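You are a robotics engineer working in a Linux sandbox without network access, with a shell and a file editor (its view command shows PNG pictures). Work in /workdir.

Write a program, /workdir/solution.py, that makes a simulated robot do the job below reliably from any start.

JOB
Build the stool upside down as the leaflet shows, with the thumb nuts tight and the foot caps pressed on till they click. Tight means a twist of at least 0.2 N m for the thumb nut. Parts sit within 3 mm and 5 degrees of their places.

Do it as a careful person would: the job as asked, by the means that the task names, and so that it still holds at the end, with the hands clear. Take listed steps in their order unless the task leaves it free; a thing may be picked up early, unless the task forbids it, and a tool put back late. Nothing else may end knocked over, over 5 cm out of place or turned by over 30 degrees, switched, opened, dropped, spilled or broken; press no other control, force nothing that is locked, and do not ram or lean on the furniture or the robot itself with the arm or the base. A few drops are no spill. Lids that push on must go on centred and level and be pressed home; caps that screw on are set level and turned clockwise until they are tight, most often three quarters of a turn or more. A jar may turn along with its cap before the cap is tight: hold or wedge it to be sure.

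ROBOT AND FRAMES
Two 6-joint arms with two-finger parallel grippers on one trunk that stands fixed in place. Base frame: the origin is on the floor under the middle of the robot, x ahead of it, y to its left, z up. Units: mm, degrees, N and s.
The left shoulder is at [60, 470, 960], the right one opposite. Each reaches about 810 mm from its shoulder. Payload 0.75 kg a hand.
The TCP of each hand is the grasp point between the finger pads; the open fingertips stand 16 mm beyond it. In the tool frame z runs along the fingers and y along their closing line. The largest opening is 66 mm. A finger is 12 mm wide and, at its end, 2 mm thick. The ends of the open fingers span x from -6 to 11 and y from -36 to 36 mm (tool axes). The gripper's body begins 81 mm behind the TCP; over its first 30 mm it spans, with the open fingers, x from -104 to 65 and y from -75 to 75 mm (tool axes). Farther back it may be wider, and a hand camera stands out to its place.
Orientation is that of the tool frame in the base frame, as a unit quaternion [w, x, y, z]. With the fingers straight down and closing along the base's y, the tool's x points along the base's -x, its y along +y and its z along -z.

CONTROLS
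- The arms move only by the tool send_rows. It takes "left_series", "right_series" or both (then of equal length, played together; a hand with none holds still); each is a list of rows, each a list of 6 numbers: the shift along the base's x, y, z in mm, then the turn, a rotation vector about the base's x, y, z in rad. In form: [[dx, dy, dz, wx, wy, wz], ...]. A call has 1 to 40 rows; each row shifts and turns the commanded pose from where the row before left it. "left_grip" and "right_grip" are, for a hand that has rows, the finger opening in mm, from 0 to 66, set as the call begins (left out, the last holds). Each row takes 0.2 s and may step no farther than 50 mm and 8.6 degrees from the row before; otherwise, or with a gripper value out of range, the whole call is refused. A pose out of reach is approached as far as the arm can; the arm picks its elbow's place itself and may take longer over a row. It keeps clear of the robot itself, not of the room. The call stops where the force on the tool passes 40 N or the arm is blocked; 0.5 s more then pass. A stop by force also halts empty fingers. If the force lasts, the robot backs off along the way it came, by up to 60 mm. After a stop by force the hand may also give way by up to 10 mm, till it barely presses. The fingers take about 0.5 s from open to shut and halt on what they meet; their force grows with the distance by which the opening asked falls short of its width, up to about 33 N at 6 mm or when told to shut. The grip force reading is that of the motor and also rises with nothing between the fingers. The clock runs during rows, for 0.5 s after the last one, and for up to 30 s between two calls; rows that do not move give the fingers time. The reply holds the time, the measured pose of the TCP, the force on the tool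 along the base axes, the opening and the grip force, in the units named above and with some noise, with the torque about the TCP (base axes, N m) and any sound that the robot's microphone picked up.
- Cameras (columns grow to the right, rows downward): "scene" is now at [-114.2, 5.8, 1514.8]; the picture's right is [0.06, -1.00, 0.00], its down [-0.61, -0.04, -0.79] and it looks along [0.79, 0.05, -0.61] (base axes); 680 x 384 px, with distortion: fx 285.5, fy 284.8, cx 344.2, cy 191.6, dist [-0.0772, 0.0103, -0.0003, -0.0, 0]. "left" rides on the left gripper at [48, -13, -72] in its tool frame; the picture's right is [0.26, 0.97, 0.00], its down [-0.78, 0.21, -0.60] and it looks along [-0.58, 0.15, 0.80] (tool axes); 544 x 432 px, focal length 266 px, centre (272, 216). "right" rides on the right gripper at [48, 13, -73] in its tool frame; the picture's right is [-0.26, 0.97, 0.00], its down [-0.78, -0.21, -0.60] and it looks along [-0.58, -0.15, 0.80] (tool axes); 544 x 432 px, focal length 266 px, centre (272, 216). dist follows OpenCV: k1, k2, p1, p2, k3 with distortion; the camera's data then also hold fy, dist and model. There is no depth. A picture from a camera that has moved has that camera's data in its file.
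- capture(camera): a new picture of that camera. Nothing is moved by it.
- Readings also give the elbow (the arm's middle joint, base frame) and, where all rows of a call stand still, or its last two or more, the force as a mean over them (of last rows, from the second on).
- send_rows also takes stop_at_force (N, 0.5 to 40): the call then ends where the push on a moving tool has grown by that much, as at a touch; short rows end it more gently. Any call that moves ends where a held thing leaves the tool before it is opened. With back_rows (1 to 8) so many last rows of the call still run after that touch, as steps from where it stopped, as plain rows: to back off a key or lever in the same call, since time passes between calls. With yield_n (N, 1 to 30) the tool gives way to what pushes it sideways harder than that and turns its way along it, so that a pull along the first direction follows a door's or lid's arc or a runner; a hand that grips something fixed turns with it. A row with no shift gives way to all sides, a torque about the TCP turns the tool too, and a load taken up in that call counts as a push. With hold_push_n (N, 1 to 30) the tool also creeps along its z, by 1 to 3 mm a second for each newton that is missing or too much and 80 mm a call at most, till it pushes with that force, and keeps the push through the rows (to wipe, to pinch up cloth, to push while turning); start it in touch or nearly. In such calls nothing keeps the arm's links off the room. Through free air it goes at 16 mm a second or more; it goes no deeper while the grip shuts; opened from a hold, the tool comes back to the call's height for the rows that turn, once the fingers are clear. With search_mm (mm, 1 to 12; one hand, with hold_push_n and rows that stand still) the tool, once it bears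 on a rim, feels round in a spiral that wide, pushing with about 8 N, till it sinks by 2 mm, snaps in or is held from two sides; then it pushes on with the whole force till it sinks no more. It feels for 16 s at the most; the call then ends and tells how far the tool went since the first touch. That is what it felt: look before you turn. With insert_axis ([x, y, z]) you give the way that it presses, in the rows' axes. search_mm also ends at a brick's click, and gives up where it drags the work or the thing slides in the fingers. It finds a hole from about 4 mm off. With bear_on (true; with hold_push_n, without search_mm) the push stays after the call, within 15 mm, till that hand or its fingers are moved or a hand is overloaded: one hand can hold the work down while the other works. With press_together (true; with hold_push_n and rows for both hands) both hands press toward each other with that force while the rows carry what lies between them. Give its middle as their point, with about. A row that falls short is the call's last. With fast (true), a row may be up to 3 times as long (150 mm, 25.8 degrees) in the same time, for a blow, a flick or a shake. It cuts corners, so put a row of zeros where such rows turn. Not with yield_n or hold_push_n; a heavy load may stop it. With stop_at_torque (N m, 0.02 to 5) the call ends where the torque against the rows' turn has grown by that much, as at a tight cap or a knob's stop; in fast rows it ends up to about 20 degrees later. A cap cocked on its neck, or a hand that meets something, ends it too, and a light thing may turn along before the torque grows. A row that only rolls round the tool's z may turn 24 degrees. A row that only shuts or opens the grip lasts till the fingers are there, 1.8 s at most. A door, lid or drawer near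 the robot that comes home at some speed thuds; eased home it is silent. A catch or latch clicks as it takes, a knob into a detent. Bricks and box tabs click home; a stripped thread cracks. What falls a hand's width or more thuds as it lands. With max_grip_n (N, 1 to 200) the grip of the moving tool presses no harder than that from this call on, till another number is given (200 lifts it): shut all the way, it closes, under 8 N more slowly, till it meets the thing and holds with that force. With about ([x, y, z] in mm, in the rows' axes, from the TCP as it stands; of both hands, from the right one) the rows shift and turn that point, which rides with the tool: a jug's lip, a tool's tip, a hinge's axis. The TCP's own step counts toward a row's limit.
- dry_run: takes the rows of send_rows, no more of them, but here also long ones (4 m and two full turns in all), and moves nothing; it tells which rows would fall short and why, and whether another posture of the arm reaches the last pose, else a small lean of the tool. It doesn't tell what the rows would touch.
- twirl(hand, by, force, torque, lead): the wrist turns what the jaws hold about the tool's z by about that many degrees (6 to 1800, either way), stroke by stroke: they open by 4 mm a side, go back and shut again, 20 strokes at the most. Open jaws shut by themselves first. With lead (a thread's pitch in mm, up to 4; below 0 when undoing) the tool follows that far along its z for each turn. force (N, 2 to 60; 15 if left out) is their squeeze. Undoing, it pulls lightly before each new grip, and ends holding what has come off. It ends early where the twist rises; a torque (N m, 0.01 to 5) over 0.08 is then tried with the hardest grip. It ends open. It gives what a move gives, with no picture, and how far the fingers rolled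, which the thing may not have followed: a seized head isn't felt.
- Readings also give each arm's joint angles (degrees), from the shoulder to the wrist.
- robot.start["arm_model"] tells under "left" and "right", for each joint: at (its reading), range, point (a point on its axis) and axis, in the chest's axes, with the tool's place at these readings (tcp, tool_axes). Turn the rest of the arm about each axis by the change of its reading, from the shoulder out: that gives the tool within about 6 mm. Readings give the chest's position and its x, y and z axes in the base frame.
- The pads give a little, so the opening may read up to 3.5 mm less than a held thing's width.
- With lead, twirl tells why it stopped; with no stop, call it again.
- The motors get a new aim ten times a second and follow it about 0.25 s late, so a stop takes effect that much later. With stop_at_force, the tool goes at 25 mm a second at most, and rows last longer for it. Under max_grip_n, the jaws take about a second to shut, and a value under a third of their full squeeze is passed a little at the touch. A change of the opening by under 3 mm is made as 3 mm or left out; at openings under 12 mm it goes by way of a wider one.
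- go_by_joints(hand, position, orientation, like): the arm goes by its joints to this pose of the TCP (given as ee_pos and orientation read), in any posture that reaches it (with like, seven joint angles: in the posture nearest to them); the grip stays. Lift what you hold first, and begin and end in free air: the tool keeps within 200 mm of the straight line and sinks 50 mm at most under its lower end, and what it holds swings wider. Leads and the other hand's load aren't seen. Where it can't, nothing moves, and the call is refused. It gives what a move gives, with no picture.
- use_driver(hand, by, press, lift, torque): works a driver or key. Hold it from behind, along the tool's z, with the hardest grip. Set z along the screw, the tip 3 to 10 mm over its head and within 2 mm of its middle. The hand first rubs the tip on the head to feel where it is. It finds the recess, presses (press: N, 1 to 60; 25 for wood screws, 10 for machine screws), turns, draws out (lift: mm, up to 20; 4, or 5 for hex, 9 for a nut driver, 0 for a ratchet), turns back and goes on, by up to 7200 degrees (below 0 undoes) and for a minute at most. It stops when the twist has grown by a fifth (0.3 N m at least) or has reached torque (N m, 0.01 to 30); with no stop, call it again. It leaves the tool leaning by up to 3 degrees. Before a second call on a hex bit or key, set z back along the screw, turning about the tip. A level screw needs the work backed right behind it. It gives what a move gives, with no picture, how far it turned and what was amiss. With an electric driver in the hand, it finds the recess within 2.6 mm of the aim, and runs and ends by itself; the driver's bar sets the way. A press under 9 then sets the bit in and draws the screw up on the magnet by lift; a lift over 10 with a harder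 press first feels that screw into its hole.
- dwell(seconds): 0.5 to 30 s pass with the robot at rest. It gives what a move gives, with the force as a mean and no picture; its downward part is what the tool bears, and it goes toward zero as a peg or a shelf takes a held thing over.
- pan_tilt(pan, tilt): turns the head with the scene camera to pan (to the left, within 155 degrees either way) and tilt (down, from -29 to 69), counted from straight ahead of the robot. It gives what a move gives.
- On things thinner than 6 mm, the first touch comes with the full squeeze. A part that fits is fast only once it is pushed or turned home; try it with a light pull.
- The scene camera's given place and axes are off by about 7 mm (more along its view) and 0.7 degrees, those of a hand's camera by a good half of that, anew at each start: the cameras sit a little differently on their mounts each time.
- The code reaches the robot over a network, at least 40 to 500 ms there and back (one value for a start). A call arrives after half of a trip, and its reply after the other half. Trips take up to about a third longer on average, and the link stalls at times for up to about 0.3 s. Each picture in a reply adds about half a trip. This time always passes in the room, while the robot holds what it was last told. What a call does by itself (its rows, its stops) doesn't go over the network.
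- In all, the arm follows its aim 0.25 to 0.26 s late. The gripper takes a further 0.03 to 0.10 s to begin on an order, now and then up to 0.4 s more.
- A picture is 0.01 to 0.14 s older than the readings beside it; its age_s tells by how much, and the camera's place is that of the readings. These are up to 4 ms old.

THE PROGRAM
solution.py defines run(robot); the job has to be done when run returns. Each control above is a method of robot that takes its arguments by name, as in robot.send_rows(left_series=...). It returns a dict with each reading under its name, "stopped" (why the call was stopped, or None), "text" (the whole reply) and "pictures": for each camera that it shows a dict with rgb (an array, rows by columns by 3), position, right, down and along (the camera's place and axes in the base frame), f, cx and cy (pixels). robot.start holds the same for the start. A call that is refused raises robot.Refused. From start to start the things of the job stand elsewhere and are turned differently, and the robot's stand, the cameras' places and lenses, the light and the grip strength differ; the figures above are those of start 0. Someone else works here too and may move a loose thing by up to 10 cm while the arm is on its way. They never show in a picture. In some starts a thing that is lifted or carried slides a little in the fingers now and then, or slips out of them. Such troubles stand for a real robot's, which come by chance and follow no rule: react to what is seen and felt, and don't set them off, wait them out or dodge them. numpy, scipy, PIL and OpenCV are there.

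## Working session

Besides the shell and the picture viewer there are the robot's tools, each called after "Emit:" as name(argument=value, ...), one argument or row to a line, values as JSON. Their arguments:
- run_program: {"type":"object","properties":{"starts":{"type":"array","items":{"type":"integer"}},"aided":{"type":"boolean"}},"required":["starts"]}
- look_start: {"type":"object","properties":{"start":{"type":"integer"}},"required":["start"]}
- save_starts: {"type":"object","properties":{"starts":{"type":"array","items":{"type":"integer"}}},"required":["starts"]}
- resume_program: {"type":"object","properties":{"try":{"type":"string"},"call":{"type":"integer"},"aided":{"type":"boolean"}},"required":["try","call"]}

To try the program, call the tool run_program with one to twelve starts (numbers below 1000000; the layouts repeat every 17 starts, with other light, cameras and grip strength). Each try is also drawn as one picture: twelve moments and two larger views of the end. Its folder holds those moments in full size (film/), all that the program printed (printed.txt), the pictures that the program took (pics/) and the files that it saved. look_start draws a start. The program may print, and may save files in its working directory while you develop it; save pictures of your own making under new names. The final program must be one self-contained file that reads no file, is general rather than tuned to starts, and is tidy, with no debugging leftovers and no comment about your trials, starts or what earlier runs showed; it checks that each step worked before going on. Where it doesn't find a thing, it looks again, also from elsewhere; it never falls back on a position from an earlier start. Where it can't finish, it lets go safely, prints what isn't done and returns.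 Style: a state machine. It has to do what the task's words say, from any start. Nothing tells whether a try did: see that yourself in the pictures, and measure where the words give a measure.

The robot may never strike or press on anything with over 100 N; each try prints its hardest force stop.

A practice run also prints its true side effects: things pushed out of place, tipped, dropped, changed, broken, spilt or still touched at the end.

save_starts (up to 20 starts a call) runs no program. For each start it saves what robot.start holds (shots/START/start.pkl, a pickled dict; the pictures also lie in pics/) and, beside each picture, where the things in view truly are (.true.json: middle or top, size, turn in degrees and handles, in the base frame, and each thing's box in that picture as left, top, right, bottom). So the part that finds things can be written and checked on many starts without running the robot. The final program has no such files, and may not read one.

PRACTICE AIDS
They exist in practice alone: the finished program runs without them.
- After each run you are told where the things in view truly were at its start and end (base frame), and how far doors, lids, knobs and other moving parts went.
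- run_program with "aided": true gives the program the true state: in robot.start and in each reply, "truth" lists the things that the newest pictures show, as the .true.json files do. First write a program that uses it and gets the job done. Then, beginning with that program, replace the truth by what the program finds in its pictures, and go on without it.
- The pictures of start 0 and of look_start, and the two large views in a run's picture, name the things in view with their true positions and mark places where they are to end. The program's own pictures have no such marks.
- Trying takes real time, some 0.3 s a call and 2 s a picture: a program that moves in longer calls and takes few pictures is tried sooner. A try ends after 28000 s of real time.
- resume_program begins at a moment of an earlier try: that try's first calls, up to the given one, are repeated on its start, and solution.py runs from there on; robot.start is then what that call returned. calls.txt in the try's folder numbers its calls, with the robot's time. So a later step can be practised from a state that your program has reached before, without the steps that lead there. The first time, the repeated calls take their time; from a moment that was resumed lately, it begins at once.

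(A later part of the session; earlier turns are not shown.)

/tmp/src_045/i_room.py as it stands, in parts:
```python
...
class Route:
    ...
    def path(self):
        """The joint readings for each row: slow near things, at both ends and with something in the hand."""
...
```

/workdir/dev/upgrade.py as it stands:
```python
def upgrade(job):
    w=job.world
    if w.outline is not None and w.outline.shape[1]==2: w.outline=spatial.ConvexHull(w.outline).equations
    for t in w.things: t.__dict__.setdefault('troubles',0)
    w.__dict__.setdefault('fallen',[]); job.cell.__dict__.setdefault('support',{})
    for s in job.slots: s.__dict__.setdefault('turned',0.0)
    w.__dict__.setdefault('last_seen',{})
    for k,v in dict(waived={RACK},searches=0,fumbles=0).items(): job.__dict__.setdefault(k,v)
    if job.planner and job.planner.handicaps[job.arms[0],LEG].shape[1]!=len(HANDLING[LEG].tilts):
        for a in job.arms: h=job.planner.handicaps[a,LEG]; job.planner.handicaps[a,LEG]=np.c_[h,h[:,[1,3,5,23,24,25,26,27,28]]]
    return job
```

```bash
cd /workdir && sed -n 290,374p src/l_job.py; tail -30 runs/045_start276/calls.txt | cut -c1-200; ls runs/045_start276 runs/045_start276/pics | tail -12
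```

```text
        cell.look(arm)
        return State.CHOOSE

    def fit(self):
        """Brings the held part over its stud or post, and tries till it goes on."""
        cell, move, seat = self.cell, self.move, self.world.seat
        arm, thing, entry = move.arm, move.thing, HANDLING[move.thing.kind].entry
        joint = Joint(move, self.world)
        self.belief.loosen(seat, spread((0.7, 0.7, 0), 0, 0.2))
        above = joint.tool(entry + 26)
        if arm.pinned(arm.joints_for(above, None)):
            above = above.shifted(8 * unit((arm.shoulder - above.t) * (1, 1, 0)))
        cell.travel(arm, above)
        for aside in DITHER:
            self._hover(joint)
            if self._put_on(joint, aside):
                break
            cell.aim_anew(arm)
            cell.line(arm, arm.place.shifted((entry + 12 - joint.miss[2]) * Z), 8, free=False)
        else:
            raise Upset("the %s does not go on" % thing.kind.name)
        self._let_go(arm)
        self.belief.hand_over(thing, seat, seat.place.inv * joint.place.shifted(NUT_TRAVEL * Z * (thing.kind is NUT)),
                              spread((0.8, 0.8, 2.5), 1.5))
        self._withdraw(arm, HANDLING[thing.kind])
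        return State.CHECK

    def check(self):
        move, seat = self.move, self.world.seat
        thing, eyes = move.thing, [move.arm.camera.place.t]
        if thing.kind is NUT or thing.kind is CAP and move.slot.fast:
            move.slot.thing = thing
            self.belief.loosen(thing, SEATED, kept=0.0)
            self.cell.look(move.arm)
            return State.CHOOSE
        support, least = self.cell.look(move.arm).get(thing, 0), 0.55 if thing.kind is WASHER else 0.35
        dbg("CHECK", thing.kind.name, "%.2f" % support, D(thing.place.minus(move.goal)))  #DBG
        while (support < least + 0.1 or not move.slot.holds(thing, seat)) and len(eyes) < 3:
            self.belief.loosen(thing, spread((1, 1, 3), 2))
            if self._look_at(thing.place(thing.kind.middle * (1, 1, 0)), eyes):
                support = self.cell.support.get(thing, 0)
            dbg("CHECK again", thing.kind.name, "%.2f" % support, D(thing.place.minus(move.goal)))  #DBG
        thing.loose = True
        if support >= least and move.slot.holds(thing, seat):
            return State.CHOOSE
        if support < least or thing.kind.small:
            self.world.lose(thing)
        raise Upset("the %s does not sit right" % thing.kind.name)

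    def tighten(self):
        """Turns the nut clockwise, stroke by stroke, till it has had all its turns and bears the twist. The last strokes
        are slow and have no stop on torque, after which the wrist would roll back a little and take the nut along."""
        cell, slot, seat = self.cell, self.slot, self.world.seat
        nut, handling = slot.thing, HANDLING[NUT]
        arm, middle, angle = self.planner.strokes(nut)
        tilt, resisted, misses, firm, free_twists = max(180 - middle.lean, 1), 0, 0, False, [0.06]

        def height():
            return np.clip((seat.place.inv * nut.place).t[2] - slot.pose.t[2], 0, NUT_TRAVEL)

        def goal(roll, back=0):
            point = (seat.place * slot.pose)((0, 0, height() + (8 if firm else 10)))
            return Pose(middle.r @ about(2, roll), point - back * middle.r[:, 2])

        cell.travel(arm, goal(0, 45) * AXIS.inv, handling.opening)
        cell.look(arm)
        self._make_sure_of_stool(arm)
        cell.line(arm, goal(0) * AXIS.inv, 10)
        for stroke in range(MOST_STROKES):
            firm = resisted > 1 or slot.turned > MOST_TURNS - 150
            span = min(angle, 40 if firm else 1150 / tilt if slot.turned < 400 else angle)
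            self._roll(arm, (arm.place.inv * goal(-span / 2)).yaw, handling.opening)
            if stroke % 4 == 0 or misses or resisted == 1:
                self.belief.loosen(nut, spread((0.1, 0.1, 0.7), 0.2))
                cell.look(arm, 250)
            miss = goal(-span / 2).minus(arm.place * AXIS)
            if stroke == 0 or misses or np.any(abs(np.r_[miss[:3] @ arm.place.r, miss[3:]]) > spread((2.2, 2.8, 1.8), 2, 4)):
                cell.settle(arm, AXIS, goal(-span / 2), spread(1.2, 1.5, 3), 3)
                cell.aim_anew(arm)
            lean = (arm.place.inv * goal(0)).lean  #DBG
            turned, stopped = self._roll(arm, span, 0, pace=1.8) if firm else self._roll(arm, span, 0, stop_at_torque=TIGHT)
            dbg("STROKE", stroke, "turned %.0f twist %.2f width %.1f" % (turned, stopped, arm.width), "height %.1f" % height(), "firm" * int(firm), "T %.2f off %.1f" % (arm.twist, lean), "sum %.0f" % slot.turned, "miss", D(miss), EXTRA(arm))  #DBG
            misses = misses + 1 if abs(arm.width - handling.width) > 3.5 else 0
            if misses > 2:
                slot.thing, slot.turned = None, 0.0
444 793.1 s send_rows
445 798.1 s send_rows
446 798.3 s capture
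447 800.4 s send_rows
448 800.6 s capture
449 802.3 s send_rows
450 802.5 s capture
451 803.8 s send_rows
452 804.9 s send_rows
453 806.0 s send_rows
454 807.2 s send_rows
455 808.3 s send_rows
456 809.4 s send_rows
457 810.5 s send_rows
458 812.0 s send_rows
459 813.8 s send_rows
460 814.7 s go_by_joints
461 815.6 s go_by_joints
462 817.2 s send_rows
463 819.5 s send_rows
464 819.7 s capture
465 824.7 s send_rows
466 824.9 s capture
467 830.7 s send_rows
468 830.9 s capture
469 837.2 s send_rows
470 837.4 s capture
471 840.9 s send_rows
472 841.1 s capture
473 847.7 s send_rows
498_right.json
498_right.png
512_right.json
512_right.png
514_scene.json
514_scene.png
516_left.json
516_left.png
518_left.json
518_left.png
520_left.json
520_left.png
```

```bash
cd /workdir && cat dev/harness.py; diff -r /tmp/src_042 src | head -120
```

```text
# ---- development harness (not part of the final program)
import pickle, builtins, time, sys, types, os, traceback
np.set_printoptions(precision=2,suppress=True,linewidth=250)
RESUME=None; STOP_AT=None; EXTRA=lambda arm:""
class _S: calls=0; pics=0; now=0.; truth=[]; looks=0; cpu=0.
def dbg(*a):
    with open('dbg.txt','a') as f: builtins.print('%4d %6.1f'%(_S.calls,_S.now),*a,file=f)
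def extra(r): return [l for l in r['text'].split('\n') if l and not l.startswith(('left_','right_','time','chest','head','stops so far')) and 'joints allow a turn' not in l]
def dbg_look(cell,p,near,support):
    os.makedirs('looks',exist_ok=True)
    k=2; im=cv2.resize(np.clip(255*(p.rgb/255)**.75,0,255).astype('uint8'),None,fx=k,fy=k,interpolation=cv2.INTER_CUBIC)
    for t in cell.world.things:
        if not t.shape: continue
        pts=[]
        for part in t.shape:
            pts.append(Edges._sample(part,t.place.inv(p.pose.t),p.f/5.)[0])
        W=t.place(np.vstack(pts)); W=W[p.pose.inv(W)[:,2]>15]
        if not len(W): continue
        u=p.project(W); u=((u[p.shows(u)]+.5)*k).astype(int); s=support.get(t)
        im[u[:,1],u[:,0]]=(255,255,255) if s is None else (0,255,255) if s>.45 else (255,0,255)
    cv2.putText(im,str(_S.calls),(5,25),0,.8,(255,255,0),2)
    cv2.imwrite('looks/%04d.jpg'%_S.calls,im[...,::-1],[cv2.IMWRITE_JPEG_QUALITY,88])
class Tap:
    def __init__(s,robot):
        s._r=robot; s.start=robot.start; s.Refused=robot.Refused; pickle.dump(robot.start,open('start.pkl','wb'))
    def __getattr__(s,name):
        if name.startswith('_'): raise AttributeError(name)
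        f=getattr(s._r,name)
        def call(**kw):
            try: r=f(**kw)
            except s.Refused as e: _S.calls+=1; dbg('    >> REFUSED',name,e); raise
            _S.calls+=1; _S.now=r.get('time',_S.now)
            if r.get('truth'): _S.truth=r['truth']
            keep={k:v for k,v in r.items() if k!='pictures'}
            if name=='capture': keep['pictures']={c:{k:(cv2.imencode('.png',v)[1] if k=='rgb' and KEEP_PICS else None if k=='rgb' else v) for k,v in d.items()} for c,d in r['pictures'].items()}
            with open('calls.pkl','ab') as fh: pickle.dump((_S.calls,name,kw,keep),fh)
            if name not in('capture','dry_run') and extra(r): dbg('    >>',name,extra(r))
            return r
        return call
KEEP_PICS=False
class _P(pickle.Pickler):
    def persistent_id(s,o):
        if isinstance(o,Tap): return ('robot',)
        if isinstance(o,type) and globals().get(o.__name__) is o and not o.__module__.startswith(('scipy','numpy')): return ('g',o.__name__)
        if isinstance(o,enum.Enum): return ('e',type(o).__name__,o.name)
        if isinstance(o,Kind): return ('g',next(k for k,v in globals().items() if v is o))
def save_state(obj,tag=''):
    os.makedirs('states',exist_ok=True)
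    obj.cell.picture=None
    with open('states/%d.pkl'%_S.calls,'wb') as f: _P(f).dump((_S.calls,_S.now,obj))
    dbg('===',tag,'cpu %.0f'%time.process_time(),time.strftime('%H:%M:%S'))
    if STOP_AT and STOP_AT(obj): obj.state=State.GIVE_UP; obj.give_up=lambda:State.GIVE_UP
def save_views(job,thing,pictures,point):
    os.makedirs('views',exist_ok=True); job.cell.picture=None
    pics=[(p.rgb.astype('uint8'),p.f,p.centre,p.pose,p.cast,p.blocked) for p in pictures]
    with open('views/%d.pkl'%_S.calls,'wb') as f: _P(f).dump((job,thing,pics,point,_S.truth))
def load_state(path,robot):
    class U(pickle.Unpickler):
        def persistent_load(s,i): return robot if i[0]=='robot' else globals()[i[1]] if i[0]=='g' else globals()[i[1]][i[2]]
    _S.calls,_S.now,obj=U(open(path,'rb')).load(); return obj
def resume(robot):
    exec(open('/workdir/dev/upgrade.py').read(),globals())
    job=upgrade(load_state(RESUME,robot))
    if 'PATCH' in globals(): PATCH(job)
    job.run()
def D(t): return t*[1,1,1,57.3,57.3,57.3]
diff -r /tmp/src_042/b_pic.py src/b_pic.py
5a6
> TABLE_MIDDLE = grid(range(300, 800, 6), range(-550, 551, 6), [TABLE_Z])
29a31,37
>     def _table_chroma(self, chroma):
>         """The table's hue in a camera whose cast is not yet known: the least red of what shows where the table is."""
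>         pixels = self.project(TABLE_MIDDLE)
>         columns, rows = pixels[self.shows(pixels)].astype(int).T
>         seen = chroma[rows, columns][self.grey[rows, columns] > 45]
>         return np.median(seen[seen[:, 0] < np.percentile(seen[:, 0], 10) + 0.12], 0) if len(seen) > 300 else TABLE_CHROMA
> 
34c42
<         guess = TABLE_CHROMA + ((0.0, -0.09) if cast is None else cast)
---
>         guess = self._table_chroma(chroma) if cast is None else TABLE_CHROMA + cast
diff -r /tmp/src_042/j_cell.py src/j_cell.py
211a212,214
>             if not table_top(picture).any():
>                 raise Upset("the table is not in sight")
>             self.world.chart(picture)
214d216
<             self.world.chart(picture)
diff -r /tmp/src_042/l_job.py src/l_job.py
23c23
<         self.thing, self.fast, self.turned = None, kind not in (NUT, CAP), 0.0
---
>         self.thing, self.fast, self.turned, self.twist = None, kind not in (NUT, CAP), 0.0, 0.0
102,103c102,103
<             except (Upset, self.cell.robot.Refused) as upset:
<                 dbg("UPSET", self.state.name, repr(upset))  #DBG
---
>             except Exception as upset:
>                 dbg("UPSET", self.state.name, repr(upset), "" if isinstance(upset, Upset) else "BUG " + __import__("traceback").format_exc())  #DBG
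345c345
<         tilt, resisted, misses, firm = max(180 - middle.lean, 1), 0, 0, False
---
>         tilt, resisted, misses, firm, free_twists = max(180 - middle.lean, 1), 0, 0, False, [0.06]
370,371c370,371
<             turned, held_back = self._roll(arm, span, 0, pace=1.8) if firm else self._roll(arm, span, 0, stop_at_torque=TIGHT)
<             dbg("STROKE", stroke, "turned %.0f twist %.2f width %.1f" % (turned, held_back, arm.width), "height %.1f" % height(), "firm" * int(firm), "T %.2f off %.1f" % (arm.twist, lean), "sum %.0f" % slot.turned, "miss", D(miss), EXTRA(arm))  #DBG
---
>             turned, stopped = self._roll(arm, span, 0, pace=1.8) if firm else self._roll(arm, span, 0, stop_at_torque=TIGHT)
>             dbg("STROKE", stroke, "turned %.0f twist %.2f width %.1f" % (turned, stopped, arm.width), "height %.1f" % height(), "firm" * int(firm), "T %.2f off %.1f" % (arm.twist, lean), "sum %.0f" % slot.turned, "miss", D(miss), EXTRA(arm))  #DBG
381c381,385
<             resisted = max(resisted + (1 if held_back else -1), 0)
---
>             if not firm and not stopped and slot.turned < LEAST_TURNS - 300:
>                 free_twists.append(arm.twist)
>             twist = TIGHT if stopped else arm.twist - np.median(free_twists)
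>             resisted = max(resisted + (1 if twist > TIGHT / 2 else -1), 0)
>             slot.twist = max(slot.twist, twist) if resisted else 0.0
449c453,454
<         print("The stool is built." if not undone else "Not done: " + ", ".join(undone) + ".")
---
>         twists = ", ".join("%.2f" % slot.twist for slot in self.slots if slot.kind is NUT)
>         print("Not done: %s." % ", ".join(undone) if undone else "The stool is built. The nuts bore %s N m." % twists)
646c651
<         """Sets the fingers, then rolls the hand. Returns how far it rolled, and whether it met with the twist of a tight nut."""
---
>         """Sets the fingers, then rolls the hand. Returns how far it rolled, and whether the twist stopped it."""
651c656
<         return arm.q[5] - before, "torque" in (reply["stopped"] or "") or arm.twist > 0.75 * TIGHT
---
>         return arm.q[5] - before, "torque" in (reply["stopped"] or "")
```

```bash
cd /workdir && cat > dev/mont.py <<'E'
import sys,glob,os,cv2,numpy as np,re
def mont(run,lo,hi,out,cols=5,w=400):
    fs=sorted(glob.glob(f'/workdir/runs/{run}/pics/*.png'),key=lambda f:int(os.path.basename(f).split('_')[0]))
    fs=fs[lo:hi] if lo<0 else [f for f in fs if lo<=int(os.path.basename(f).split('_')[0])<=hi]
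    ims=[]
    for f in fs:
        im=cv2.imread(f); im=np.clip(255*(im/255.)**.8,0,255).astype('uint8'); im=cv2.resize(im,(w,int(w*432/544)),interpolation=cv2.INTER_AREA)
        cv2.putText(im,os.path.basename(f)[:-4],(4,16),0,.55,(0,255,255),2); ims.append(im)
    while len(ims)%cols: ims.append(np.zeros_like(ims[0]))
    cv2.imwrite(out,np.vstack([np.hstack(ims[i:i+cols]) for i in range(0,len(ims),cols)]))
if __name__=='__main__':
    mont(sys.argv[1],int(sys.argv[2]),None if sys.argv[3]=='e' else int(sys.argv[3]),sys.argv[4])
E
for s in 273 274 276 277 284 285; do echo $s $(ls runs/045_start$s/pics/*.png | wc -l) $(grep -c capture runs/045_start$s/calls.txt); done; ls runs/045_start276/pics/*.png | xargs -n1 basename | tr '\n' ' '
python3 dev/mont.py 045_start276 -20 e /tmp/m276.png; python3 dev/mont.py 045_start284 -20 e /tmp/m284.png; python3 dev/mont.py 045_start274 -20 e /tmp/m274.png
```

```text
273 511 508
274 194 191
276 158 155
277 514 511
284 187 184
285 297 294
000_left.png 000_right.png 000_scene.png 007_scene.png 010_left.png 012_left.png 015_left.png 017_left.png 021_right.png 024_right.png 026_right.png 029_right.png 031_scene.png 034_left.png 038_right.png 041_right.png 043_right.png 046_right.png 048_right.png 051_right.png 054_right.png 057_right.png 060_scene.png 063_right.png 066_right.png 069_right.png 072_right.png 076_left.png 078_left.png 081_left.png 083_left.png 086_left.png 088_left.png 091_left.png 093_left.png 096_left.png 100_right.png 103_left.png 106_left.png 108_left.png 111_left.png 113_left.png 115_left.png 118_left.png 122_left.png 129_left.png 134_right.png 136_right.png 138_right.png 145_right.png 147_right.png 149_right.png 152_right.png 160_right.png 163_right.png 165_right.png 167_right.png 175_right.png 179_left.png 181_left.png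 183_left.png 193_left.png 195_left.png 197_left.png 200_left.png 203_left.png 205_left.png 211_left.png 214_left.png 216_left.png 218_left.png 224_left.png 226_left.png 228_left.png 229_left.png 240_left.png 245_left.png 249_left.png 253_left.png 255_left.png 257_left.png 263_left.png 265_left.png 267_left.png 268_left.png 275_left.png 282_left.png 286_left.png 290_right.png 292_right.png 294_right.png 297_right.png 299_right.png 301_right.png 303_right.png 305_right.png 306_right.png 312_right.png 315_right.png 317_right.png 319_right.png 324_right.png 327_right.png 329_right.png 331_right.png 338_right.png 345_right.png 349_right.png 352_right.png 354_right.png 356_right.png 363_right.png 365_right.png 367_right.png 369_right.png 371_right.png 373_right.png 375_right.png 376_right.png 385_right.png 388_right.png 390_right.png 392_right.png 397_right.png 399_right.png 401_right.png 403_right.png 423_right.png 425_right.png 427_right.png 429_right.png 435_right.png 439_right.png 441_right.png 445_left.png 447_left.png 449_left.png 452_left.png 454_left.png 456_left.png 457_left.png 461_left.png 467_left.png 472_left.png 474_left.png 476_left.png 478_left.png 481_left.png 483_left.png 490_left.png 494_right.png 496_right.png 498_right.png 512_right.png 514_scene.png 516_left.png 518_left.png 520_left.png 
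```

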